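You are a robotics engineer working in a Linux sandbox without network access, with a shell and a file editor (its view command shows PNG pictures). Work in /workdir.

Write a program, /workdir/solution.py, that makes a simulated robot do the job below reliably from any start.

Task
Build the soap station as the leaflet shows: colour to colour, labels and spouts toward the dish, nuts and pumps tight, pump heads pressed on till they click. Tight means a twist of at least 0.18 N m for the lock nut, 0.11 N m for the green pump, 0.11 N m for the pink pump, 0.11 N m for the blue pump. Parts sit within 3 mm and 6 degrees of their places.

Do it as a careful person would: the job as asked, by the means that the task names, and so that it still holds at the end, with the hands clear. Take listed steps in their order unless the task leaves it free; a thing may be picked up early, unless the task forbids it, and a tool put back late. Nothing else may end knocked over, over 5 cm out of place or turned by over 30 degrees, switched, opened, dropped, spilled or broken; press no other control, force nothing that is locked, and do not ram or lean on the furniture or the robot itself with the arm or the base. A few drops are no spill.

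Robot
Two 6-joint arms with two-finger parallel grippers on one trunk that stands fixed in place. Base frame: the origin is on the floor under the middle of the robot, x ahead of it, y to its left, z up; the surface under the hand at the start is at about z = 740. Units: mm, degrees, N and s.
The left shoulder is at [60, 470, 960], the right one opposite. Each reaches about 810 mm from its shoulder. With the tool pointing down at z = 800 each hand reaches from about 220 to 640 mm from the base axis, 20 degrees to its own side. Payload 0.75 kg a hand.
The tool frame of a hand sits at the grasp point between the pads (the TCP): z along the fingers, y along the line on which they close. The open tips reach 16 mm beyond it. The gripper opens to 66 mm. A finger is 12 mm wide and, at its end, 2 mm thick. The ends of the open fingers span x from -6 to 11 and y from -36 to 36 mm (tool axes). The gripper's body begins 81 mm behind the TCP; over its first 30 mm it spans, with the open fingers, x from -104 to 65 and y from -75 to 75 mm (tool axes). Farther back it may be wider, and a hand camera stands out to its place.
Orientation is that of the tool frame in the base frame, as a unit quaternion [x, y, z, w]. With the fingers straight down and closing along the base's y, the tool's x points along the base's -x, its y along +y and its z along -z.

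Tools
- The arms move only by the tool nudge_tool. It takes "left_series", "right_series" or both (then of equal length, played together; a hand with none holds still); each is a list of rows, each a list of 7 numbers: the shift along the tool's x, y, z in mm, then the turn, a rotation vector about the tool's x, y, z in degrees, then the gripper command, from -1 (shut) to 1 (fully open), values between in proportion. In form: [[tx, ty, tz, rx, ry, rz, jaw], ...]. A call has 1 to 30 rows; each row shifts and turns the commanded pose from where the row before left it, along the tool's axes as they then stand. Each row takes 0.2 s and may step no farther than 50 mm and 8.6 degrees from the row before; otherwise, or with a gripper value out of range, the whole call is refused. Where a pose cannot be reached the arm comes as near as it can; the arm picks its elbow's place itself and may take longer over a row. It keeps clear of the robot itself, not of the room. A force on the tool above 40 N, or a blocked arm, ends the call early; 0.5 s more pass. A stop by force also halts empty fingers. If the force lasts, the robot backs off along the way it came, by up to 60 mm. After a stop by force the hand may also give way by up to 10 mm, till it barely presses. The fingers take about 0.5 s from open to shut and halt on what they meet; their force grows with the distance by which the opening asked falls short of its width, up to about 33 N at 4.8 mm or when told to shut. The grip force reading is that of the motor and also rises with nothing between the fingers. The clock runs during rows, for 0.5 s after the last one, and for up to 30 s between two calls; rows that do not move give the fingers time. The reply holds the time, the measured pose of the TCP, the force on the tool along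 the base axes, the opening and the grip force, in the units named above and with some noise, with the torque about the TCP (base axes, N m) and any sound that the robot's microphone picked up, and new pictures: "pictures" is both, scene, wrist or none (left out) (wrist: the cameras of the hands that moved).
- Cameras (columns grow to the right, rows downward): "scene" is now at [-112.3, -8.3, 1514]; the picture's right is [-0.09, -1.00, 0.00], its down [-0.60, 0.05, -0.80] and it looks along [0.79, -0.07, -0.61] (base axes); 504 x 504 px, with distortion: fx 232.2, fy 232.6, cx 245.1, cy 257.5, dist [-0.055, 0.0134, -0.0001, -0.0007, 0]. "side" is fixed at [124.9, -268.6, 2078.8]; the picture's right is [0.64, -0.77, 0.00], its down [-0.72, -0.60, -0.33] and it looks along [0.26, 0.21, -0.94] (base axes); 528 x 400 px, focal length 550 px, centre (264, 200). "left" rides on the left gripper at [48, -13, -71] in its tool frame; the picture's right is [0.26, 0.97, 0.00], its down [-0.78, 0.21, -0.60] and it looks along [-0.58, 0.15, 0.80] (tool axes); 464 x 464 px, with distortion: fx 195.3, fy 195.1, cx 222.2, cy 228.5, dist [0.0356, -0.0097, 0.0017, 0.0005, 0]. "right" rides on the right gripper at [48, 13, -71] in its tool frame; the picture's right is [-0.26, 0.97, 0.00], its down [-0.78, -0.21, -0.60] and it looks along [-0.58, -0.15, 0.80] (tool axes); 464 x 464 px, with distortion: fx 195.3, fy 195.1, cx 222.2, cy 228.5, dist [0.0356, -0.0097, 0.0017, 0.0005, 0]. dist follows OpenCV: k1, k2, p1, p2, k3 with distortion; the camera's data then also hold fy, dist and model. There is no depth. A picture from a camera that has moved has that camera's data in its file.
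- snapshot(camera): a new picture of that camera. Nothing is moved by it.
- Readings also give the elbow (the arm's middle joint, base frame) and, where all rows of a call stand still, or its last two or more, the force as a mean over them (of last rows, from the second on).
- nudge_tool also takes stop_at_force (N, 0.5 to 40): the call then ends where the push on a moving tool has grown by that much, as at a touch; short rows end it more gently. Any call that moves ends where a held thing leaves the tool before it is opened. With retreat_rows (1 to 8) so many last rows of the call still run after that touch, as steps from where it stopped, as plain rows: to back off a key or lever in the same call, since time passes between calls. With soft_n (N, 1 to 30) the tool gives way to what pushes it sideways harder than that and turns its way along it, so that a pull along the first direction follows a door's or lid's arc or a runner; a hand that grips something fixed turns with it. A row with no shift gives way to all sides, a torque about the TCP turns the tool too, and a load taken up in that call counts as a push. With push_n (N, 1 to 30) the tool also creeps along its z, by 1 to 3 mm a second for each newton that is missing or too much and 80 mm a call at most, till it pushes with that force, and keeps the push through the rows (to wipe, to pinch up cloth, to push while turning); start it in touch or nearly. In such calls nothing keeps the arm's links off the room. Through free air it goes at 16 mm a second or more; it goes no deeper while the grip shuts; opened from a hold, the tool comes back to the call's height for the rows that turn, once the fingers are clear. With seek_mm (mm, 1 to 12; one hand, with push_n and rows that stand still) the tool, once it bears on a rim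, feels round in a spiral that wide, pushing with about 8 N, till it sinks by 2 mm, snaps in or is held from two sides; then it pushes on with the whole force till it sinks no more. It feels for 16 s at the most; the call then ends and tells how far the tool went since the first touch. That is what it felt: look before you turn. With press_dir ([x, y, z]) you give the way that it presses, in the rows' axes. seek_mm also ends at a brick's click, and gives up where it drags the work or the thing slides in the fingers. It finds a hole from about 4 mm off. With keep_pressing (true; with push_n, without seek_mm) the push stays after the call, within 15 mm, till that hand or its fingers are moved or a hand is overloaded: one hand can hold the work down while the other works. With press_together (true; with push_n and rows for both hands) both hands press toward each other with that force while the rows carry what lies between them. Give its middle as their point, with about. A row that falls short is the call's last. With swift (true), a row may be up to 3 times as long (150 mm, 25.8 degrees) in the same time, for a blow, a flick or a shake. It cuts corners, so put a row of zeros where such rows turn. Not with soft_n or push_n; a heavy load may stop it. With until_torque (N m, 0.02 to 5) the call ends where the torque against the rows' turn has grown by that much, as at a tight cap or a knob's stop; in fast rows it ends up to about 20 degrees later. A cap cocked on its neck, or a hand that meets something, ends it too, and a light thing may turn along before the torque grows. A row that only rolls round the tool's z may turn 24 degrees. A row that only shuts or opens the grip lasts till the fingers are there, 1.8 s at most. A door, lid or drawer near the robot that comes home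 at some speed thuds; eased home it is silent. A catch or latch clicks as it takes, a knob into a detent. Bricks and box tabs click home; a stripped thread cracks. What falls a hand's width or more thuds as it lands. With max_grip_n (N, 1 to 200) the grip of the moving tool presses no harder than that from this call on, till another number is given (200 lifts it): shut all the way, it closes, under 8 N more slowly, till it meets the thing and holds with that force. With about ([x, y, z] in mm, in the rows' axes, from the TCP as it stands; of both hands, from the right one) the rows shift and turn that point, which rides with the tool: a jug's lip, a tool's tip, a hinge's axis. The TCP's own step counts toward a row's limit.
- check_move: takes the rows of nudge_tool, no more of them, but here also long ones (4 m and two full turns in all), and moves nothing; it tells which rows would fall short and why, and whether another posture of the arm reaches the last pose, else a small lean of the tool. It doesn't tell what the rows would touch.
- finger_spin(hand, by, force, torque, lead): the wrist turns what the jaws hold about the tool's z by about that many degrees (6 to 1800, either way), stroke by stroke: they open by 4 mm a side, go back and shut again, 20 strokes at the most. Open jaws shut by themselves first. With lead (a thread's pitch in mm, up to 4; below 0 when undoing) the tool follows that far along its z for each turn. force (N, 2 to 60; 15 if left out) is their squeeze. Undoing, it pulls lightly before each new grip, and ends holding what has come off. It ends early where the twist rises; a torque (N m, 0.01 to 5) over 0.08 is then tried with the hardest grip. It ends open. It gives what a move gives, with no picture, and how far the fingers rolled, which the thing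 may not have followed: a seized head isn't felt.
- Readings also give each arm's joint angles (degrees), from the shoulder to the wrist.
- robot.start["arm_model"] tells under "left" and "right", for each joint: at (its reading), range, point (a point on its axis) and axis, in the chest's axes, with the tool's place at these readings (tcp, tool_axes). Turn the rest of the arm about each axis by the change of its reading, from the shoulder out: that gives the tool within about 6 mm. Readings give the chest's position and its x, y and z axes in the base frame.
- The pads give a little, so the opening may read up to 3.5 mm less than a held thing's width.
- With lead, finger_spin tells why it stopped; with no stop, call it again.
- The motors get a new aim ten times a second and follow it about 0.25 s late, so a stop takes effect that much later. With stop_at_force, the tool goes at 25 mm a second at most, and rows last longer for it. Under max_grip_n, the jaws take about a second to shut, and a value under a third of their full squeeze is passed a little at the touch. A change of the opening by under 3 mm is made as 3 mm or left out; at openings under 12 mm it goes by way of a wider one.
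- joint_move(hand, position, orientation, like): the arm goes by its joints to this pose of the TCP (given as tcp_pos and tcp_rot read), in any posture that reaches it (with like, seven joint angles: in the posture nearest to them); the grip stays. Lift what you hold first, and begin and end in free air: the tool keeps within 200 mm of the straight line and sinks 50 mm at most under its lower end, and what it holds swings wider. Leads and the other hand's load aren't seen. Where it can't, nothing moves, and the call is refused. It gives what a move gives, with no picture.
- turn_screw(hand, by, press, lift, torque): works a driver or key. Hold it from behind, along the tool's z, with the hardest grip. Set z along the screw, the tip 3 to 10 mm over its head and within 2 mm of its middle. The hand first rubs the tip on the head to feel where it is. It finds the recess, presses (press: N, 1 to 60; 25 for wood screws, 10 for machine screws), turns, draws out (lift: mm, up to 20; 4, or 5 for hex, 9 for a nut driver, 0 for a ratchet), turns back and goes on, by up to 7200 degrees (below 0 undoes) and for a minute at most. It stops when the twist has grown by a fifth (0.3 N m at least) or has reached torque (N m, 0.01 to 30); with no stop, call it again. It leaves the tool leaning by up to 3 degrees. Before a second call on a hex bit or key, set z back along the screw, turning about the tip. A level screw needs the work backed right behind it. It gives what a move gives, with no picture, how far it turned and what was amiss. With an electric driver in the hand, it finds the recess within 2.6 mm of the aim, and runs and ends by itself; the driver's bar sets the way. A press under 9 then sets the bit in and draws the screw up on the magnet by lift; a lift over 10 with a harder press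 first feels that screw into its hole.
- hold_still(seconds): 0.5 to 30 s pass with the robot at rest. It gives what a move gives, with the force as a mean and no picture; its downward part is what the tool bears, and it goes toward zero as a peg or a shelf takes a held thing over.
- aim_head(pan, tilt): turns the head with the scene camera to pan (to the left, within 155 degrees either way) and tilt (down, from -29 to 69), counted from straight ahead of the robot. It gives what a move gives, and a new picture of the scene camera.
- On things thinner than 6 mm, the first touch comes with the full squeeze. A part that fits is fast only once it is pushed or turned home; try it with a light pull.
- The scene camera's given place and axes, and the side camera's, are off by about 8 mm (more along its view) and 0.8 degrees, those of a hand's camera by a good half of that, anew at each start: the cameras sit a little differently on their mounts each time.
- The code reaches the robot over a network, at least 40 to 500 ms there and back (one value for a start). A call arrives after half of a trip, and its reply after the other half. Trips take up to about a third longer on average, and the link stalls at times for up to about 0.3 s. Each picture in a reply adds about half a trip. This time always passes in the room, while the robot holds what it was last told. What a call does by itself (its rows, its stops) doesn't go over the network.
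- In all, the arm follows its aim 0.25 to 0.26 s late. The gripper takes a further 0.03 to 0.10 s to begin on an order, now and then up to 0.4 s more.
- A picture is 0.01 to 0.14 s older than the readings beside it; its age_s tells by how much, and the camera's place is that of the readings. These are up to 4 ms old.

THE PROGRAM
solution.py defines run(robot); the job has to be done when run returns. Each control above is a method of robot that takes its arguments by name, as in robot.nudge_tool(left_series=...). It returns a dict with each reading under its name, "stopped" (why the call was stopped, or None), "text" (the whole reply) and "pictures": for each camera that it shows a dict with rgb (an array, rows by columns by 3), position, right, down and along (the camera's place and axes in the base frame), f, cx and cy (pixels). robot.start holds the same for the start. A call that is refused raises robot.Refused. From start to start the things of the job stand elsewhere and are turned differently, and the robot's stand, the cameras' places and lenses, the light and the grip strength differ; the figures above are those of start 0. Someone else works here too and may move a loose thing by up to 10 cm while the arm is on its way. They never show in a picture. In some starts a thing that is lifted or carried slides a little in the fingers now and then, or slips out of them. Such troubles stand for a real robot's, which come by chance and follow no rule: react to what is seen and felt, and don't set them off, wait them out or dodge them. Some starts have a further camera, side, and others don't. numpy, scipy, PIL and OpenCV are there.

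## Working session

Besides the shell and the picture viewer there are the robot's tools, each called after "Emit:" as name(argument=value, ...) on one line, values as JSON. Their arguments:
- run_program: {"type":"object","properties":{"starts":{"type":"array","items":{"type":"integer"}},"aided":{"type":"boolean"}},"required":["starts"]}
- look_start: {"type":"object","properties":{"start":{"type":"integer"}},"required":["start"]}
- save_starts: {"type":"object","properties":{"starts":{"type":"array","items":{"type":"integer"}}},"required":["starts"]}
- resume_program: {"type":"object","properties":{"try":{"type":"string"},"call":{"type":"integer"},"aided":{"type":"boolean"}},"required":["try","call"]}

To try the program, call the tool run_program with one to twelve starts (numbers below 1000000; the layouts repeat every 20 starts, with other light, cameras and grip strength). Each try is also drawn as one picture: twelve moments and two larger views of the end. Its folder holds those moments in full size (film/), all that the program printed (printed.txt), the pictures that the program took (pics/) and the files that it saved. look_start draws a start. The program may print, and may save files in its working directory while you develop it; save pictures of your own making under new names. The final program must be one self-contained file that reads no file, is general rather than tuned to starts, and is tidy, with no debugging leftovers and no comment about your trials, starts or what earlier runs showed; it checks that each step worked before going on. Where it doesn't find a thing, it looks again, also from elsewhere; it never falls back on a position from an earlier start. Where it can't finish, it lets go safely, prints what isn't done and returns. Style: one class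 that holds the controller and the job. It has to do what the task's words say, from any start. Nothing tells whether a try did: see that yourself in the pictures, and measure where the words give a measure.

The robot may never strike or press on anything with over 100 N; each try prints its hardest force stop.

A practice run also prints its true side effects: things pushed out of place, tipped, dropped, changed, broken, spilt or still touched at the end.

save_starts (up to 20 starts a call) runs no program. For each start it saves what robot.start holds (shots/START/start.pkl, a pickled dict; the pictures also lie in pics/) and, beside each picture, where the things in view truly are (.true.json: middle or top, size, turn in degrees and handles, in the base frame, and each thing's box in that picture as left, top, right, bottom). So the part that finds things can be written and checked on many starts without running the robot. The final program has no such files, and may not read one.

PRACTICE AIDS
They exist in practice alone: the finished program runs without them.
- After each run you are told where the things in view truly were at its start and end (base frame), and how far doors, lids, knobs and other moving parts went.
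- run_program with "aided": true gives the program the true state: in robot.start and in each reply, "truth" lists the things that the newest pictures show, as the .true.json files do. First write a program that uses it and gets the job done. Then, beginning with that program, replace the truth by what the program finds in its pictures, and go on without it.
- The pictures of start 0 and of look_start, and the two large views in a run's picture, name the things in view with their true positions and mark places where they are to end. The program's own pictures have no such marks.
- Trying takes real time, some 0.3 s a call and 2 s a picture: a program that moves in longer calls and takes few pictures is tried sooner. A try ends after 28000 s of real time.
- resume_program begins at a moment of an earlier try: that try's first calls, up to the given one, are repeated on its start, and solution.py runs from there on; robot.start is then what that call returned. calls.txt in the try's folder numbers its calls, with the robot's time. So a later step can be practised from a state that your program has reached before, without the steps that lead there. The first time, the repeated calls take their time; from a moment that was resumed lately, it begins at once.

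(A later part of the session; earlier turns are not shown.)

```bash
cd /workdir && cat src/h_job.py src/z_run.py dev_tail.py build.py full.py
```

```text
    # ------------------------------------------------------------ the job

    def off_seat(self, thing):
        return untwist(inv(self.pose_of(self.things['stand']) @ thing.seat) @ self.pose_of(thing))

    def sits(self, thing):
        """Whether a thing lies in its place on the stand, or ready to be screwed or pressed down there."""
        off, kind = self.off_seat(thing), thing.kind
        turned = abs(off[5]) if thing.model.period else 0
        rise = off[2] - kind.rest - 1.5 if kind.rest else off[2] + abs(off[4]) * RAD * thing.model.corners[:, 0].max()
        return norm(off[:2]) < (4 if kind.rest else 2.8) and rise < 3.2 and norm(off[3:5]) < 6 and turned < 5

    def free_spots(self, thing):
        """Poses in, between and just beside the trays in which a thing can rest with room round it."""
        points, spots = self.obstacles(thing), []
        rests = [rest for rest in thing.kind.poses if abs(place(rest, thing.model.corners)[:, 2].min()) < 1.5]
        low, high = sorted(tray.pose[1, 3] for tray in self.trays)
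        for rest, _ in itertools.product(rests, range(1500)):
            x, y, yaw = self.rng.uniform((self.front + 40, low - 90, 0), (self.front + 260, high + 200, 360))
            spot = upright(x, y, self.floor_at((x, y, TABLE)), yaw) @ rest
            if place(spot, thing.model.corners)[:, 0].min() > self.front + 15 and all(
                    gap_to(points, [(thing.model, shift(z=z) @ spot)], 14) >= 14 for z in (0, 35, 70)):
                spots.append(spot)
        if thing.parent is not None and thing.kind.lift < 50 and self.floor_at(thing.origin[:3, 3]) == TRAY_FLOOR:
            spots.append(thing.origin)
        if not spots:
            raise Trouble(f'there is no room for the {thing.name}')
        return np.array(spots)

    def plan_relay(self, thing, goals, arms, choice):
        """The best way to set a thing down, best in a tray, where it can be taken in a way that suits one of the goals."""
        kind, start, spots = thing.kind, None if thing.parent else self.pose_of(thing), self.free_spots(thing)
        first, second = (np.array([grip.pose for grip in ways]) for ways in (choice, kind.grips))
        there = [(0 if start is None else self.awkwardness(arm, start @ first, 30))
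                 + self.awkwardness(arm, spots[:, None] @ first, 30) for arm in arms]
        onward = [self.awkwardness(arm, spots[:, None] @ second, kind.lift) + np.minimum(
            self.awkwardness(arm, np.array(goals)[:, None] @ second, self.headroom(thing)).min(0),
            [15 + grip.tilt ** 2 / 400 for grip in kind.grips]) for arm in self.arms]
        outside = 1.5 * np.array([self.floor_at(spot[:3, 3]) == TABLE for spot in spots])
        hopes, way = np.min(there, (0, 2)) + np.minimum(np.min(onward, (0, 2)), 30) + outside, Record(cost=np.inf)
        for k in itertools.takewhile(lambda k: hopes[k] < way.cost - 0.5, np.argsort(hopes)[:40]):
            other = self.plan(thing, start, [spots[k]], arms, choice)
            if other.cost < way.cost:
                other.cost += outside[k] + min(self.plan(thing, spots[k], goals, self.arms).cost, 30)
            way = min(way, other, key=lambda way: way.cost)
        return way

    def relay(self, thing, way):
        """Carries a thing to a free spot and sets it down."""
        def above(height):
            return shift(z=height) @ way.goal @ inv(thing.pose)

        if way.cost == np.inf:
            raise Trouble(f'the {thing.name} cannot be moved to a better place')
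        note('relay', thing.name, way.cost, way.arm.name, way.grip.tilt, untwist(way.goal))
        arm = self.fetch(thing, way)
        self.see(self.travel(arm, above(30), look=True), thing)
        self.slide(arm, above(8), 8)
        self.lower(arm, (self.pose_of(arm) - above(0))[2, 3], 4, 2)
        self.see(self.release(arm, None, way.goal, (3, 3, 3, 3, 3, 3)), thing)
        self.inspect(thing)

    def fetch(self, thing, way):
        if not way.arm.held:
            self.make_room(way.arm)
            self.take(way.arm, thing, way.grip)
        return way.arm

    @staticmethod
    def present_grip(arm):
        return Record(pose=inv(arm.held.pose), width=arm.width, tilt=0, cost=0)

    def put(self, step):
        """Carries a thing to its seat on the stand, or else prepares for that."""
        stand, thing = self.things['stand'], self.things[step.name]
        goals = [self.pose_of(stand) @ step.seat @ turn(Z, yaw) for yaw in range(0, 360, thing.model.period or 15)]
        if thing.parent is None:
            arms, choice, lying = self.arms, [*thing.kind.grips, *thing.kind.makeshifts], thing.pose[2, 2] < 0.7
            way, bound = self.plan(thing, self.pose_of(thing), goals, arms), 4 if lying and step.tries < 4 else 2 * DETOUR
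        else:
            arms, choice, lying = [thing.parent], [self.present_grip(thing.parent)], False
            way, bound = self.plan(thing, None, goals, arms, choice), 0 if step.tries % 3 == 0 else np.inf
        if way.cost < bound:
            note('plan', thing.name, way.cost, way.arm.name, way.grip.tilt)
            thing.seat = inv(self.pose_of(stand)) @ way.goal
            self.seat(self.fetch(thing, way), [self.things[name] for name in step.hosts])
            return
        way = self.plan_relay(thing, goals, arms, choice)
        if way.cost < 30 or step.stuck or lying or thing.parent is not None:
            self.relay(thing, way)
            step.stuck, step.costs = False, None
        else:
            note('stuck', thing.name)
            step.stuck = True

    def seat(self, arm, hosts):
        """Brings the held thing over its seat, lowers it in and lets go."""
        stand, thing, kind = self.things['stand'], arm.held, arm.held.kind

        def above(height):
            offsets = [place(host.pose, host.model.corners[:, 2].max() * Z) - host.seat[:3, 3] for host in hosts]
            aside = np.mean(offsets or [ORIGIN], 0) * (1, 1, 0)
            return shift(z=height) @ self.pose_of(stand) @ shift(*aside) @ thing.seat @ inv(thing.pose)

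        tube = -thing.model.corners[:, 2].min()
        if self.watch(self.travel(arm, above(kind.entry + tube + 22), look=True), stand, *hosts, thing)[0].lost:
            raise Trouble('the stand is not where it was')
        if tube > 1:
            self.steer(arm, lambda: above(kind.entry + tube + 8), [stand, *hosts, thing], place(thing.pose, -tube * Z), 2)
            self.watch(self.slide(arm, above(kind.entry + tube - 25), 8, look=True), stand, *hosts, thing)
        self.insert(arm, above, [stand, *hosts])
        if kind.twist:
            pose, sigmas = inv(self.pose_of(stand)) @ above(kind.rest) @ thing.pose, (0.4, 0.4, 2, 0.5, 0.5, 0.5)
        else:
            pose, sigmas = inv(self.pose_of(stand)) @ self.pose_of(thing), (1, 1, 1, 1, 1, 2)
        fit = self.watch(self.release(arm, stand, pose, sigmas), stand, thing)[1]
        note('left', self.off_seat(thing))
        if not (fit.good and self.sits(thing)):
            self.confirm(thing)

    def confirm(self, thing):
        """Looks again at a thing on the stand; if it is not in its place, it counts as loose."""
        self.inspect(thing)
        note('confirm', thing.name, self.off_seat(thing) if thing.parent else 'lost')
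        if thing.parent is not None and not self.sits(thing) and not thing.twist and not thing.clicked:
            self.add_thing(thing.name, self.pose_of(thing), (1, 1, 1, 1, 1, 2))

    def done(self, step):
        thing = self.things[step.name]
        return thing.parent is self.things['stand'] and {
            'put': True, 'screw': thing.twist > thing.kind.twist + 0.06, 'press': thing.clicked}[step.action]

    def pending(self):
        return [step for panel in self.panels for step in panel if not self.done(step)]

    def advance(self):
        """Works on the first step that is not done, with the stand where the arms reach best."""
        steps = self.pending()
        step, thing = steps[0], self.things[steps[0].name]
        goal = None if any(arm.held for arm in self.arms) else self.best_place(steps)
        if goal is not None:
            self.shift_stand(goal)
        if step.action == 'put':
            self.put(step)
        elif step.action == 'screw':
            self.screw(thing)
        else:
            self.press(thing)

    def clear_hands(self):
        """After a mishap: opens the fingers that carry nothing, and raises the hands."""
        for arm in self.arms:
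            self.relax(arm)
            if arm.held and arm.width < arm.span - 5:
                self.add_thing(arm.held.name, self.pose_of(arm.held), np.ones(6))
                arm.held = None
            if not arm.held and arm.jaw == -1 and arm.width > 3:
                self.set_jaws(arm, arm.width + 12)
            if self.pose_of(arm)[2, 3] < 940:
                self.slide(arm, withdrawn(self.pose_of(arm), 50 + 45 * (arm.held is not None and arm.held.kind.lift > 50)), 10)

    def recover(self, step):
        """Finds out how things are after a step went wrong."""
        self.clear_hands()
        stand, thing = self.things['stand'], self.things[step.name]
        self.inspect(stand)
        if thing.parent is stand:
            self.confirm(thing)
        elif thing.parent is None:
            self.search(thing.name, thing.pose[:3, 3])
            step.costs = None
        else:
            self.make_room(thing.parent)
            self.cov[np.ix_(thing.slot, thing.slot)] += 0.3 * self.slack(thing)
            for view in self.look_round(thing.parent, place(self.pose_of(stand), 22 * Z), 3):
                self.watch(view, stand, thing)

    def review(self, panel):
        """Looks at what a panel of the leaflet has added, and takes up again what is amiss."""
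        stand, things = self.things['stand'], [self.things[step.name] for step in panel if step.action == 'put']
        centre, views, seen = place(self.pose_of(stand), (0, 0, 50)), [], 0
        for view in self.look_round(self.nearest_arm(centre), centre, 3, (230, 290)):
            seen += np.array([fit.good for fit in self.watch(view, stand, *things)[1:]])
            views.append(view)
        for thing, count in zip(things, seen):
            note('review', thing.name, count, self.off_seat(thing))
            if not (count and self.sits(thing)):
                self.confirm(thing)
            if thing.name.endswith('bottle') and self.labels(thing, views)[0] < -0.5:
                self.find_label(self.add_thing(thing.name, self.pose_of(thing), np.ones(6)), views)

    def assemble(self):
        for panel in self.panels:
            troubled, step = False, panel[0]
            while not all(step.checked for step in panel):
                step = step if troubled else next((step for step in panel if not self.done(step)), panel[-1])
                step.tries += 1
                if step.tries > 10:
                    raise Trouble(f'the {step.name} was tried too often')
                try:
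                    if troubled:
                        self.recover(step)
                    elif not self.done(step):
                        self.advance()
                    else:
                        self.review(panel)
                        for other in panel:
                            other.checked = self.done(other)
                    troubled = False
                    self.checkpoint(step.action + ' ' + step.name)
                except Trouble as trouble:
                    note('TROUBLE', trouble)
                    troubled = True

    def prepare(self):
        self.survey()
        pumps = sorted(COLOURS, key=lambda colour: self.things[colour + ' pump'].pose[2, 2] < 0.7)
        self.panels, self.places = leaflet_steps(self.pockets, pumps), self.stand_places()
        self.checkpoint('surveyed')

    def retire(self):
        """Sets down what a hand still holds, and takes the hands away from the work."""
        self.clear_hands()
        for arm in self.arms:
            if arm.held:
                self.relay(arm.held, self.plan_relay(arm.held, [arm.held.origin], [arm], [self.present_grip(arm)]))
        for arm in self.arms:
            self.park(arm)

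    def work(self):
        for task in (self.prepare, self.assemble):
            try:
                task()
            except (Trouble, self.robot.Refused) as trouble:
                print('Stopped:', trouble)
                break
        try:
            self.retire()
        except (Trouble, self.robot.Refused) as trouble:
            print('The hands could not be cleared:', trouble)
        left = ', '.join(f'{step.action} {step.name}' for step in self.pending()) if self.panels else 'all of the job'
        print(f'Not done: {left}.' if left else 'The soap station is built.')
def run(robot):
    SoapStation(robot).work()


# ======================================================================== development harness
import pickle, time, traceback, base64, zlib
np.set_printoptions(precision=2, suppress=True, linewidth=200)
NAMES = {'soap station stand': 'stand', 'drip dish': 'dish', 'drip grid': 'grid', 'lock bar': 'bar', 'pump bottle tray': 'left tray',
         'soap stand tray': 'right tray', 'soap station leaflet': 'leaflet', 'lock nut': 'nut'}
for _c in COLOURS:
    NAMES.update({_c + ' pump bottle': _c + ' bottle', _c + ' pump': _c + ' pump', _c + ' pump head': _c + ' head'})
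LOG = Record(calls=[], fits=[], lines=[], shots=0, t=0.0, states={}, truth={}, quiet=True)


def note(*words):
    LOG.lines.append('%3d %6.1f ' % (len(LOG.calls), LOG.t) + ' '.join(str(w) for w in words))
    if not LOG.quiet:
        print(LOG.lines[-1])


class Logged:
    def __init__(self, robot):
        self.robot, self.Refused, self.start = robot, robot.Refused, robot.start
        LOG.start = {k: v for k, v in robot.start.items()}

    def __getattr__(self, name):
        if name == 'truth': raise AttributeError(name)
        def call(**args):
            try:
                r = getattr(self.robot, name)(**args)
            except self.Refused as e:
                LOG.calls.append((name, args, str(e))); note('REFUSED', name, e); raise
            light = {k: v for k, v in r.items() if k != 'pictures'}
            light['pictures'] = {c: {**{k: v for k, v in p.items() if k != 'rgb'}, 'sum': int(np.asarray(p['rgb']).sum())} for c, p in r.get('pictures', {}).items()}
            LOG.calls.append((name, args, light)); LOG.t = r.get('time_s', LOG.t)
            if r.get('pictures') and r.get('truth'): self.truth = {i: t for i, t in enumerate(r['truth'])}
            if r.get('stopped'): note('STOPPED', name, r['stopped'])
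            known = ('time_s', 'left_', 'right_', 'head pan', 'chest', 'head pan', 'left joints', 'right joints', 'truth', 'text', 'pictures', 'stopped', 'stops so far')
            extra = {k: v for k, v in r.items() if not k.startswith(known)}
            if extra: note(name, extra)
            return r
        return call


def true_pose(t):
    name = NAMES.get(t['name'], '')
    pose = upright(*t['centre'][:2], t['foot_top_z'][0], t['yaw'])
    if name.endswith('pump'): pose = pose @ shift(z=70)
    if name.endswith('head'): pose = pose @ shift(y=21.5)
    if name.endswith('tray'): pose = pose @ turn(Z, 90)
    return pose




class Dev(SoapStation):
    def match(self, view, model, pose, dependence, behind=(), doubt=0.0):
        fit = super().match(view, model, pose, dependence, behind, doubt)
        fit.name = next((n for n, t in self.things.items() if t.model is model and np.allclose(self.pose_of(t), pose)), 'fingers')
        fit.view, fit.expected, fit.wide = view, inv(self.pose_of(view.arm) @ view.arm.mount) @ pose, np.ndim(doubt) > 0 and np.abs(doubt).max() > 0
        return fit

    def absorb(self, fit, least):
        super().absorb(fit, least); view = fit.view
        LOG.fits.append(dict(call=len(LOG.calls), name=fit.name, arm=view.arm.name, expected=fit.expected, pose=fit.pose, good=fit.good, cov=fit.cov,
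                             width=view.arm.width, mount=view.arm.mount, cam=self.pose_of(view.arm) @ view.arm.mount, q=view.arm.q, share=fit.share,
                             world={n: self.pose_of(t) for n, t in self.things.items()}))
        if fit.count or fit.share: note('   fit', fit.name, ({1: 'SLID', 0.1: 'ok crept'}.get(getattr(fit, 'slid', 0), 'ok ')) if fit.good else 'BAD', 'share %.2f n %d off %.1f' % (fit.share, fit.count, fit.off), fit.away.round(1))
        return fit

    def follow(self, arm, path, look=False, push=None, **options):
        q0, aim0 = arm.q, arm.aim
        view = super().follow(arm, path, look, push, **options)
        if getattr(LOG, 'moves', False): note('      want', path[-1] - q0, 'err', arm.q - path[-1], 'tcp', (self.tool_at(arm, arm.q) - self.tool_at(arm, path[-1]))[:3, 3].round(1))
        return view

    def checkpoint(self, label):
        state = {k: v for k, v in vars(self).items() if k not in ('robot', 'views', 'reply')}
        for t in self.things.values(): t.model = t.kind = None
        LOG.states[len(LOG.calls)] = pickle.dumps(state)
        self.relink()
        note('=====', label)
        if hasattr(self.robot, 'truth'):
            T = self.robot.truth; st = next((true_pose(t) for t in T.values() if NAMES.get(t['name'], '') == 'stand'), None)
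            for t in T.values():
                if st is not None and label.split(' ', 1)[-1].rstrip(' 12') == NAMES.get(t['name'], ''): note('  truth', t['name'], untwist(inv(st) @ true_pose(t)).round(1)[[0, 1, 2, 5]])

    def restore(self, blob):
        vars(self).update(pickle.loads(blob))
        self.relink()

    def relink(self):
        for n, t in self.things.items(): t.model, t.kind = model_of(n), kind_of(n)


def run(robot):
    t0 = time.process_time()
    if STATE:
        job = Dev.__new__(Dev); job.robot, job.views = Logged(robot), []; LOG.calls += [('', {}, '')] * BASE
        job.restore(zlib.decompress(base64.b64decode(STATE))); job.read(robot.start)
    else:
        job = Dev(Logged(robot))
    try:
        experiment(job)
    except Exception:
        note(traceback.format_exc()[-500:]); print(traceback.format_exc()[-150:])
    note('cpu %.0f' % (time.process_time() - t0))
    if LOG.quiet:
        pickle.dump(vars(LOG), open('log.pkl', 'wb')); open('trace.txt', 'w').write('\n'.join(LOG.lines) + '\n')
    return job
"""build.py final | build.py EXP.py [RUN CALL]"""
import sys,glob,pickle,zlib,base64
src='\n\n'.join(open(f).read() if not open(f).read().startswith('    ') else '\0'+open(f).read() for f in sorted(glob.glob('/workdir/src/[a-z]_*.py'))).replace('\n\n\0','\n')
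if sys.argv[1]!='final':
    state=''
    if len(sys.argv)>2:
        state=base64.b64encode(zlib.compress(pickle.load(open(f'runs/{sys.argv[2]}/log.pkl','rb'))['states'][int(sys.argv[3])])).decode()
    src+=open('/workdir/dev_tail.py').read()+'\n\nSTATE = %r\nBASE = %d\n\n'%(state,int(sys.argv[3]) if state else 0)+open(sys.argv[1]).read()
if sys.argv[1]=='final':
    import re
    src=''.join(l for l in src.splitlines(True) if not re.match(r'\s*(note\(|self\.checkpoint\()',l))
compile(src,'solution.py','exec'); open('/workdir/solution.py','w').write(src); print(len(src.split('\n')),'lines')
def experiment(s): s.work()
```

```bash
cd /workdir && cat src/b_vision.py src/b_xsearch.py
```

```text
# ---------------------------------------------------------------- outlines of things
# An outline is a table of samples along a thing's edges. Each has a point, the edge's direction,
# the normals of the two faces that meet there, the radius of the rounding between them, and the
# colour contrast that is expected across it: against the background, and between the two faces.

PLANES = 14
NONE = (0, 0, 0, 0)
BRIGHT = (1 / 75, 1 / 75, 1 / 75, 0)
FAINT = (1 / 40, 1 / 40, 1 / 40, 0)
DARK = (-1 / 50, -1 / 50, -1 / 50, 0)
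EITHER = (1 / 50, 1 / 50, 1 / 50, 1)
WOOD = (1 / 25, 0, -1 / 25, 0)
HUE = {'green': (-1 / 22, 1 / 15, -1 / 47, 0), 'pink': (1 / 22, -1 / 22, 0, 0), 'blue': (-1 / 22, 0, 1 / 22, 0)}


def edge(a, b, face, other, outer, crease=NONE, radius=0.0, step=3.0):
    a, b = np.array(a, float), np.array(b, float)
    count = max(1, round(norm(b - a) / step))
    points = a + np.outer((np.arange(count) + 0.5) / count, b - a)
    return np.c_[points, np.tile(np.r_[unit(b - a), face, other, radius, outer, crease], (count, 1))]


def ring(centre, radius, face, outer, crease=NONE, hole=False, rounding=0.0, step=2.5):
    """The rim of a disc or of a hole in a face that looks up (face 1) or down (face -1)."""
    count = max(12, round(2 * np.pi * radius / step))
    rows = []
    for angle in np.arange(count) * 360 / count:
        out = heading(angle)
        wall = -out if hole else out
        rows.append(np.r_[centre + out * radius - rounding * (wall + face * Z), np.cross(Z, out),
                          face * Z, wall, rounding, outer, crease])
    return np.array(rows)


def rectangle(x, y, z, face, outer, crease=NONE, hole=False, radius=0.0, corner=1.5, step=3.0):
    """The rim of a rectangular face or of a hole in a face; x and y are its extents."""
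    s, rows = -1 if hole else 1, []
    for side, i in ((-1, 0), (1, 1)):
        level, across, along = z - face * radius, y[i] - side * s * radius, x[i] - side * s * radius
        rows.append(edge((x[0] + corner, across, level), (x[1] - corner, across, level),
                         face * Z, side * s * Y, outer, crease, radius, step))
        rows.append(edge((along, y[0] + corner, level), (along, y[1] - corner, level),
                         face * Z, side * s * X, outer, crease, radius, step))
    return np.vstack(rows)


def corners(x, y, z, outer, radius=0.0, step=3.0):
    """The four upright edges of a box."""
    return np.vstack([edge((x[i] - a * radius, y[j] - b * radius, z[0]), (x[i] - a * radius, y[j] - b * radius, z[1]),
                           a * X, b * Y, outer, NONE, radius, step)
                      for (i, a), (j, b) in itertools.product(((0, -1), (1, 1)), repeat=2)])


def barrel(x, y, z, radius, outer, step=2.5):
    """The sides of an upright cylinder."""
    return corners((x - radius, x + radius), (y - radius, y + radius), z, outer, radius, step)


def solid(points):
    """The convex body round these points: its corners, its bounding planes and samples of its skin."""
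    hull = ConvexHull(np.array(points, float))
    planes = np.unique(hull.equations.round(3), axis=0)
    skin = []
    for triangle in hull.points[hull.simplices]:
        count = int(np.ptp(triangle, axis=0).max() / 4) + 1
        a, b = np.nonzero(np.tri(count + 1)[::-1])
        skin.append(np.c_[a, b, count - a - b] @ triangle / count)
    skin = np.vstack(skin)
    return Record(corners=hull.points[hull.vertices], planes=np.resize(planes, (PLANES, 4)),
                  skin=skin[np.unique((skin / 3.5).round(), axis=0, return_index=True)[1]])


def box(x, y, z):
    return solid(list(itertools.product(x, y, z)))


def cylinder(x, y, z, radius):
    return solid([heading(angle) * radius + (x, y, level) for angle in range(0, 360, 30) for level in z])


def shape(edges, solids, **traits):
    corners, skin = (np.vstack([getattr(body, part) for body in solids]) for part in ('corners', 'skin'))
    centre = (corners.min(0) + corners.max(0)) / 2
    return Record(edges=np.vstack(edges), planes=np.array([body.planes for body in solids]), corners=corners,
                  skin=skin, centre=centre, size=norm(corners - centre, axis=1).max(), **traits)


def distances(planes, points):
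    """How far each point lies outside the nearest of these solids, at least; below zero inside."""
    return (planes[..., :3] @ points.T + planes[..., 3:]).max(1).min(0)


def hidden(planes, points, eye, grow=-1.2):
    """Which of the points lie behind one of these solids, seen from the eye."""
    start = planes[..., :3] @ points.T + planes[..., 3:] - grow
    fall = start - (planes[..., :3] @ eye + planes[..., 3] - grow)[..., None] + 1e-9
    enter, leave = np.where(fall > 0, start / fall, 0).max(1), np.where(fall < 0, start / fall, 1).min(1)
    return (np.minimum(leave, 1) > np.maximum(enter, 0)).any(0)


def visible_edges(model, eye):
    """Point, direction, inward direction and contrast of the samples that show from the eye."""
    e = model.edges
    centre, along, face, other, radius = e[:, :3], e[:, 3:6], e[:, 6:9], e[:, 9:12], e[:, 12:13]
    sight = unit(eye - centre)
    first, second = (face * sight).sum(1) > 0, (other * sight).sum(1) > 0
    outer = first != second
    out = unit(np.cross(along, sight))
    out *= np.sign((out * (face + other)).sum(1, keepdims=True))
    points = centre + radius * np.where(outer[:, None], out, unit(face + other))
    inward = np.where(outer[:, None], -out, -other)
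    cue = np.where(outer[:, None], e[:, 13:17], e[:, 17:21])
    keep = (first | second) & cue.any(1)
    keep[keep] = ~hidden(model.planes, points[keep], eye)
    return points[keep], along[keep], inward[keep], cue[keep]


# ---------------------------------------------------------------- pictures

GAMMA = 2.2


def make_view(picture):
    fy = picture.get('fy', picture['f'])
    axes = Rotation.from_matrix(np.array([picture['right'], picture['down'], picture['along']]).T).as_matrix()
    rgb = np.asarray(picture['rgb'], np.float32)
    return Record(rgb=rgb, light=cv2.GaussianBlur((rgb / 255) ** GAMMA, (0, 0), 0.6), blurred={},
                  pose=frame(axes, picture['position']), covered=np.zeros(rgb.shape[:2], np.float32),
                  matrix=np.array([[picture['f'], 0, picture['cx']], [0, fy, picture['cy']], [0, 0, 1]]),
                  dist=np.asarray(picture.get('dist', np.zeros(5)), float), things=[])


def pixels(view, points):
    """Where points, given in the camera's frame, show in the picture."""
    depth = np.maximum(points[..., 2], 1e-3)
    x, y = np.clip(points[..., 0] / depth, -1.6, 1.6), np.clip(points[..., 1] / depth, -1.6, 1.6)
    k1, k2, p1, p2, k3 = view.dist
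    r2 = x * x + y * y
    gain = 1 + r2 * (k1 + r2 * (k2 + r2 * k3))
    u = x * gain + 2 * p1 * x * y + p2 * (r2 + 2 * x * x)
    v = y * gain + p1 * (r2 + 2 * y * y) + 2 * p2 * x * y
    return np.stack([u, v], -1) * view.matrix.diagonal()[:2] + view.matrix[:2, 2]


def rays(view, uv):
    flat = cv2.undistortPoints(np.asarray(uv, float).reshape(-1, 1, 2), view.matrix, view.dist).reshape(-1, 2)
    return np.c_[flat, np.ones(len(flat))]


def on_level(view, uv, z):
    """The points at height z that show at these pixels."""
    ray = rays(view, uv) @ view.pose[:3, :3].T
    return view.pose[:3, 3] + ray * (z - view.pose[2, 3]) / np.minimum(ray[:, 2:], -1e-3)


def lookup(image, uv, outside=None):
    grid = np.asarray(uv, np.float32).reshape(len(uv), -1, 2)
    border = (dict(borderMode=cv2.BORDER_REPLICATE) if outside is None
              else dict(borderMode=cv2.BORDER_CONSTANT, borderValue=(outside,) * 4))
    return cv2.remap(image, grid, None, cv2.INTER_LINEAR, **border).reshape(uv.shape[:-1] + image.shape[2:])


def blurred(view, sigma):
    if sigma not in view.blurred:
        view.blurred[sigma] = cv2.GaussianBlur(view.rgb, (0, 0), sigma)
    return view.blurred[sigma]


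def in_sight(view, points, behind=()):
    """Which points (camera frame) are in the picture and clear of the fingers and of other things."""
    uv = pixels(view, points)
    clear = (points[:, 2] > 10) & (lookup(view.covered, uv, 1) < 0.5)
    clear &= (uv > 3).all(1) & (uv < np.array(view.rgb.shape[1::-1]) - 4).all(1)
    for model, pose in behind:
        centre, back = place(pose, model.centre), inv(pose)
        near = clear & (norm(np.cross(unit(points), centre), axis=1) < model.size + 2)
        if near.any():
            clear[near] = ~hidden(model.planes, place(back, points[near] - 3 * unit(points[near])), back[:3, 3], 0.7)
    return clear


def project_edges(view, model, pose, behind):
    """A model's visible samples in the picture: pixel, inward normal, contrast, and motion per unit twist."""
    points, along, inward, cue = visible_edges(model, inv(pose)[:3, 3])
    if len(points):
        keep = in_sight(view, place(pose, points), behind)
        points, along, inward, cue = points[keep], along[keep], inward[keep], cue[keep]
    if len(points) < 6:
        return None
    uv = pixels(view, place(pose, points))
    slope = np.stack([pixels(view, place(pose, points + 0.1 * axis)) - uv for axis in (X, Y, Z)], -1) / 0.1
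    tangent = np.einsum('nij,nj->ni', slope, along)
    normal = unit(tangent[:, ::-1] * (1, -1))
    normal *= np.sign(np.einsum('ni,nij,nj->n', normal, slope, inward))[:, None]
    motion = np.concatenate([slope, np.cross(points[:, None], slope) * RAD], -1)
    return Record(uv=uv, normal=normal, cue=cue, motion=motion, points=points,
                  weight=np.minimum(norm(tangent, axis=1), 1.0))


def contrast(image, uv, normal, cue, gap):
    """The contrast across the edge at uv (samples by trials), in units of a plain edge."""
    step = normal[:, None] * gap
    value = np.einsum('nkc,nc->nk', lookup(image, uv + step) - lookup(image, uv - step), cue[:, :3])
    return np.where(cue[:, 3:] > 0, np.abs(value), value)


def search_pose(view, model, pose, cov, behind=()):
    """Searches the poses that cov allows for the one whose outline best lies on the picture's edges."""
    rng = np.random.default_rng(0)
    start, root = pose, np.linalg.cholesky(cov + 1e-9 * np.eye(6))
    mean, factor = np.zeros(6), np.eye(6) * 1.2
    for _ in range(7):
        pose = start @ twist(root @ mean)
        seen = project_edges(view, model, pose, behind)
        if seen is None:
            break
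        pick = slice(None, None, len(seen.uv) // 130 + 1)
        motion = seen.motion[pick] @ root
        reach = np.sqrt(((motion @ factor) ** 2).sum((1, 2)).mean())
        if reach < 0.8:
            break
        sigma = float(np.clip(round(reach / 5), 1, 4))
        trials = rng.standard_normal((900, 6)) @ factor.T
        trials[0] = 0
        uv = seen.uv[pick, None] + (motion @ trials.T).transpose(0, 2, 1)
        value = contrast(blurred(view, sigma), uv, seen.normal[pick], seen.cue[pick], 1.2 * sigma)
        value = value / (np.abs(value) + 1) * (1 - lookup(view.covered, uv, 1))
        score = np.average(value, 0, seen.weight[pick]) - 0.004 * ((mean + trials) ** 2).sum(1)
        best = trials[np.argsort(-score)[:25]]
        centre = best[:3].mean(0)
        factor = np.linalg.cholesky(0.6 * (best - centre).T @ (best - centre) / len(best) + 0.05 * factor @ factor.T)
        mean = mean + centre
    return start @ twist(root @ mean)


def find_edges(view, seen, reach):
    """For each sample: how far inward the picture's edge lies (pixels), and how plain it is (0 to 1)."""
    offsets = np.arange(-reach - 1.5, reach + 1.75, 0.5)
    uv = seen.uv[:, None] + offsets[:, None] * seen.normal[:, None]
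    side = seen.normal[:, None, ::-1] * (1, -1)
    light = sum(lookup(view.light, uv + k * side) for k in (-1, 0, 1)) / 3
    inner, outer = light[:, 4:], light[:, :-4]
    seeming, linear = (np.einsum('nkc,nc->nk', step, seen.cue[:, :3]) for step in (
        255 * (inner ** (1 / GAMMA) - outer ** (1 / GAMMA)), inner - outer))
    seeming, linear = (np.where(seen.cue[:, 3:] > 0, np.abs(a), a) for a in (seeming, linear))
    before, mid, after, seeming = linear[:, :-2], linear[:, 1:-1], linear[:, 2:], seeming[:, 1:-1]
    peak = (mid >= before) & (mid > after) & (seeming > 0.2) & (lookup(view.covered, uv[:, 3:-3], 1) < 0.5)
    plain = np.where(peak, seeming / (np.abs(seeming) + 1), 0)
    k = np.argmax(plain * np.exp(-0.5 * (offsets[3:-3] / reach) ** 2), 1)
    before, mid, after, plain = (a[np.arange(len(k)), k] for a in (before, mid, after, plain))
    return offsets[k + 3] + np.clip(0.25 * (after - before) / np.maximum(2 * mid - before - after, 1e-9), -1, 1), plain


def fit_pose(view, model, pose, cov, behind=(), search=True):
    """Fits a model to a picture, from a pose (camera frame) whose covariance is cov (model frame).

    The result tells the pose, its covariance, what the picture alone says of it (info), the share of
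    the outline that was found, and how far the pose lies from the one expected (in deviations).
    """
    expected, prior = pose, inv(cov + 1e-8 * np.eye(6))
    if search:
        pose = search_pose(view, model, pose, cov, behind)
    for reach in (4, 3, 2.5, 2):
        seen = project_edges(view, model, pose, behind)
        if seen is None:
            return Record(pose=expected, cov=cov, info=np.zeros((6, 6)), pull=np.zeros(6), share=0.0, count=0, shown=0, off=0.0)
        offset, plain = find_edges(view, seen, reach)
        slope = np.einsum('ni,nij->nj', seen.normal, seen.motion)
        away, step = untwist(inv(expected) @ pose), np.zeros(6)
        for _ in range(4):
            miss = offset - slope @ step
            weight = 2 * seen.weight * plain / (1 + (miss / (0.3 * reach)) ** 2) ** 2
            info = (slope.T * weight) @ slope
            step = np.linalg.solve(info + prior, slope.T @ (weight * offset) - prior @ away)
        pose = pose @ twist(step)
    away = untwist(inv(expected) @ pose)
    found = np.minimum(2.5 * plain, 1) * (np.abs(miss) < 1.0)
    return Record(pose=pose, cov=inv(info + prior), info=info, pull=slope.T @ (weight * miss),
                  share=np.average(found, 0, seen.weight), count=(found * seen.weight).sum(), shown=seen.weight.sum(),
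                  off=np.sqrt(away @ prior @ away))

# ---------------------------------------------------------------- finding a thing anywhere


def edge_field(views, grid, z, cue):
    """The edges that the views show at height z, as complex numbers over a grid; of twice the angle where either contrast will do."""
    total, count = 0, 0
    for view in views:
        points = place(inv(view.pose), np.dstack([grid, np.full(grid.shape[:2], z)]))
        uv = pixels(view, points)
        free = (1 - lookup(view.covered, uv, 1)) * (points[..., 2] > 10)
        down, across = np.gradient(lookup(blurred(view, 1.0), uv) @ np.float32(cue[:3]))
        slope = down + 1j * across
        total = total + free * slope / (np.abs(slope) + 0.3) * (slope / (np.abs(slope) + 1e-6) if cue[3] else 1)
        count = count + free
    return (total / np.maximum(count, 0.6 * len(views))).astype(np.complex64)


def likely_poses(views, model, rest, centre, radius, cell):
    """Yields the poses, like rest but turned and within radius of centre, where a model's outline from above shows best."""
    outline = Record(edges=model.edges.copy(), planes=model.planes)
    outer, crease = outline.edges[:, 13:17], outline.edges[:, 17:]
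    crease[crease.any(1)] = outer[crease.any(1) & ((outer * crease).sum(1) < 0)] = EITHER
    points, _, inward, cues = visible_edges(outline, place(inv(rest), 5000 * Z))
    points, inward = place(rest, points), unit((inward @ rest[:3, :3].T)[:, :2]) @ (1, 1j)
    pick = slice(None, None, len(points) // 70 + 1)
    spots, levels, inward, cues = points[pick, :2] @ (1, 1j) / cell, (points[pick, 2] / 3).round() * 3, inward[pick], cues[pick]
    inner, margin = int(radius / cell), int(np.abs(spots).max()) + 2
    steps = cell * np.arange(-inner - margin, inner + margin + 1)
    grid = np.dstack(np.meshgrid(centre[0] + steps, centre[1] + steps, indexing='ij'))
    field = functools.cache(lambda z, cue: edge_field(views, grid, z, cue))
    period = model.period if rest[2, 2] > 0.9 else 360
    yaws = np.linspace(0, period, int(period * RAD * margin / 2.5) + 1, endpoint=False)
    scores = np.zeros((len(yaws), 2 * inner + 1, 2 * inner + 1), np.float32)
    for score, spin in zip(scores, np.exp(1j * yaws * RAD)):
        for spot, z, normal, cue in zip(spots * spin, levels, inward * spin, cues):
            i, j = margin + round(spot.real), margin + round(spot.imag)
            part = field(z, tuple(cue))[i:i + len(score), j:j + len(score)]
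            score += (part * np.complex64(normal ** -(1 + cue[3]))).real
    for _ in range(60):
        k, i, j = np.unravel_index(scores.argmax(), scores.shape)
        yield upright(*grid[margin + i, margin + j], 0, yaws[k]) @ rest
        scores[np.abs(wrap(yaws - yaws[k], period or 360)) < 25, max(i - 2, 0):i + 3, max(j - 2, 0):j + 3] = -np.inf


def fit_views(views, model, pose, sigmas, others):
    """Fits a model to several pictures at once; tells the pose, and the share and number of outline samples found."""
    cov, jitter = spread(sigmas, frame(pose[:3, :3].T)), spread((0.7, 0.7, 0.7, 0.3, 0.3, 0.3))
    start, doubt = pose, cov
    for _ in range(2):
        info, pull, fits = inv(cov), -inv(cov) @ untwist(inv(start) @ pose), []
        for view in views:
            camera = inv(view.pose)
            fit = fit_pose(view, model, camera @ pose, doubt + jitter, [(other, camera @ at) for other, at in others], False)
            trust = inv(np.eye(6) + fit.info @ jitter)
            info, pull = info + trust @ fit.info, pull + trust @ (fit.info @ untwist(inv(camera @ pose) @ fit.pose) + fit.pull)
            fits.append(fit)
        pose, doubt = pose @ twist(np.linalg.solve(info, pull)), inv(info)
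    count = sum(fit.count for fit in fits)
    return Record(pose=pose, count=count, share=count / (sum(fit.shown for fit in fits) + 10))


def label_evidence(views, pose, hue, others):
    """Above zero as far as the views show a label on a bottle's front face, below zero as far as they show none."""
    levels = np.repeat([12, 16, 20, 76, 78, 35, 42, 49, 56, 63], 5)
    spots, evidence = place(pose, np.c_[np.tile(np.linspace(-11, 11, 5), 10), np.full(50, -22.2), levels]), 0.0
    for view in views:
        camera, facing = inv(view.pose), unit(view.pose[:3, 3] - spots[37]) @ -pose[:3, 1]
        clear = in_sight(view, place(camera, spots), [(model, camera @ at) for model, at in others])
        if facing > 0.12 and clear[:25].sum() > 3 and clear[25:].sum() > 6:
            colours = lookup(view.rgb, pixels(view, place(camera, spots))[None])[0]
            tint = colours @ hue[:3] / (colours.mean(1) + 1) * 100
            plain, middle = np.median(tint[:25][clear[:25]]), np.median(tint[25:][clear[25:]])
            if plain > 1:
                evidence += np.clip(1.2 - 2 * middle / plain, -1, 1) * min(facing / 0.3, 1) * min(clear[25:].mean() * 2, 1)
    return evidence
```

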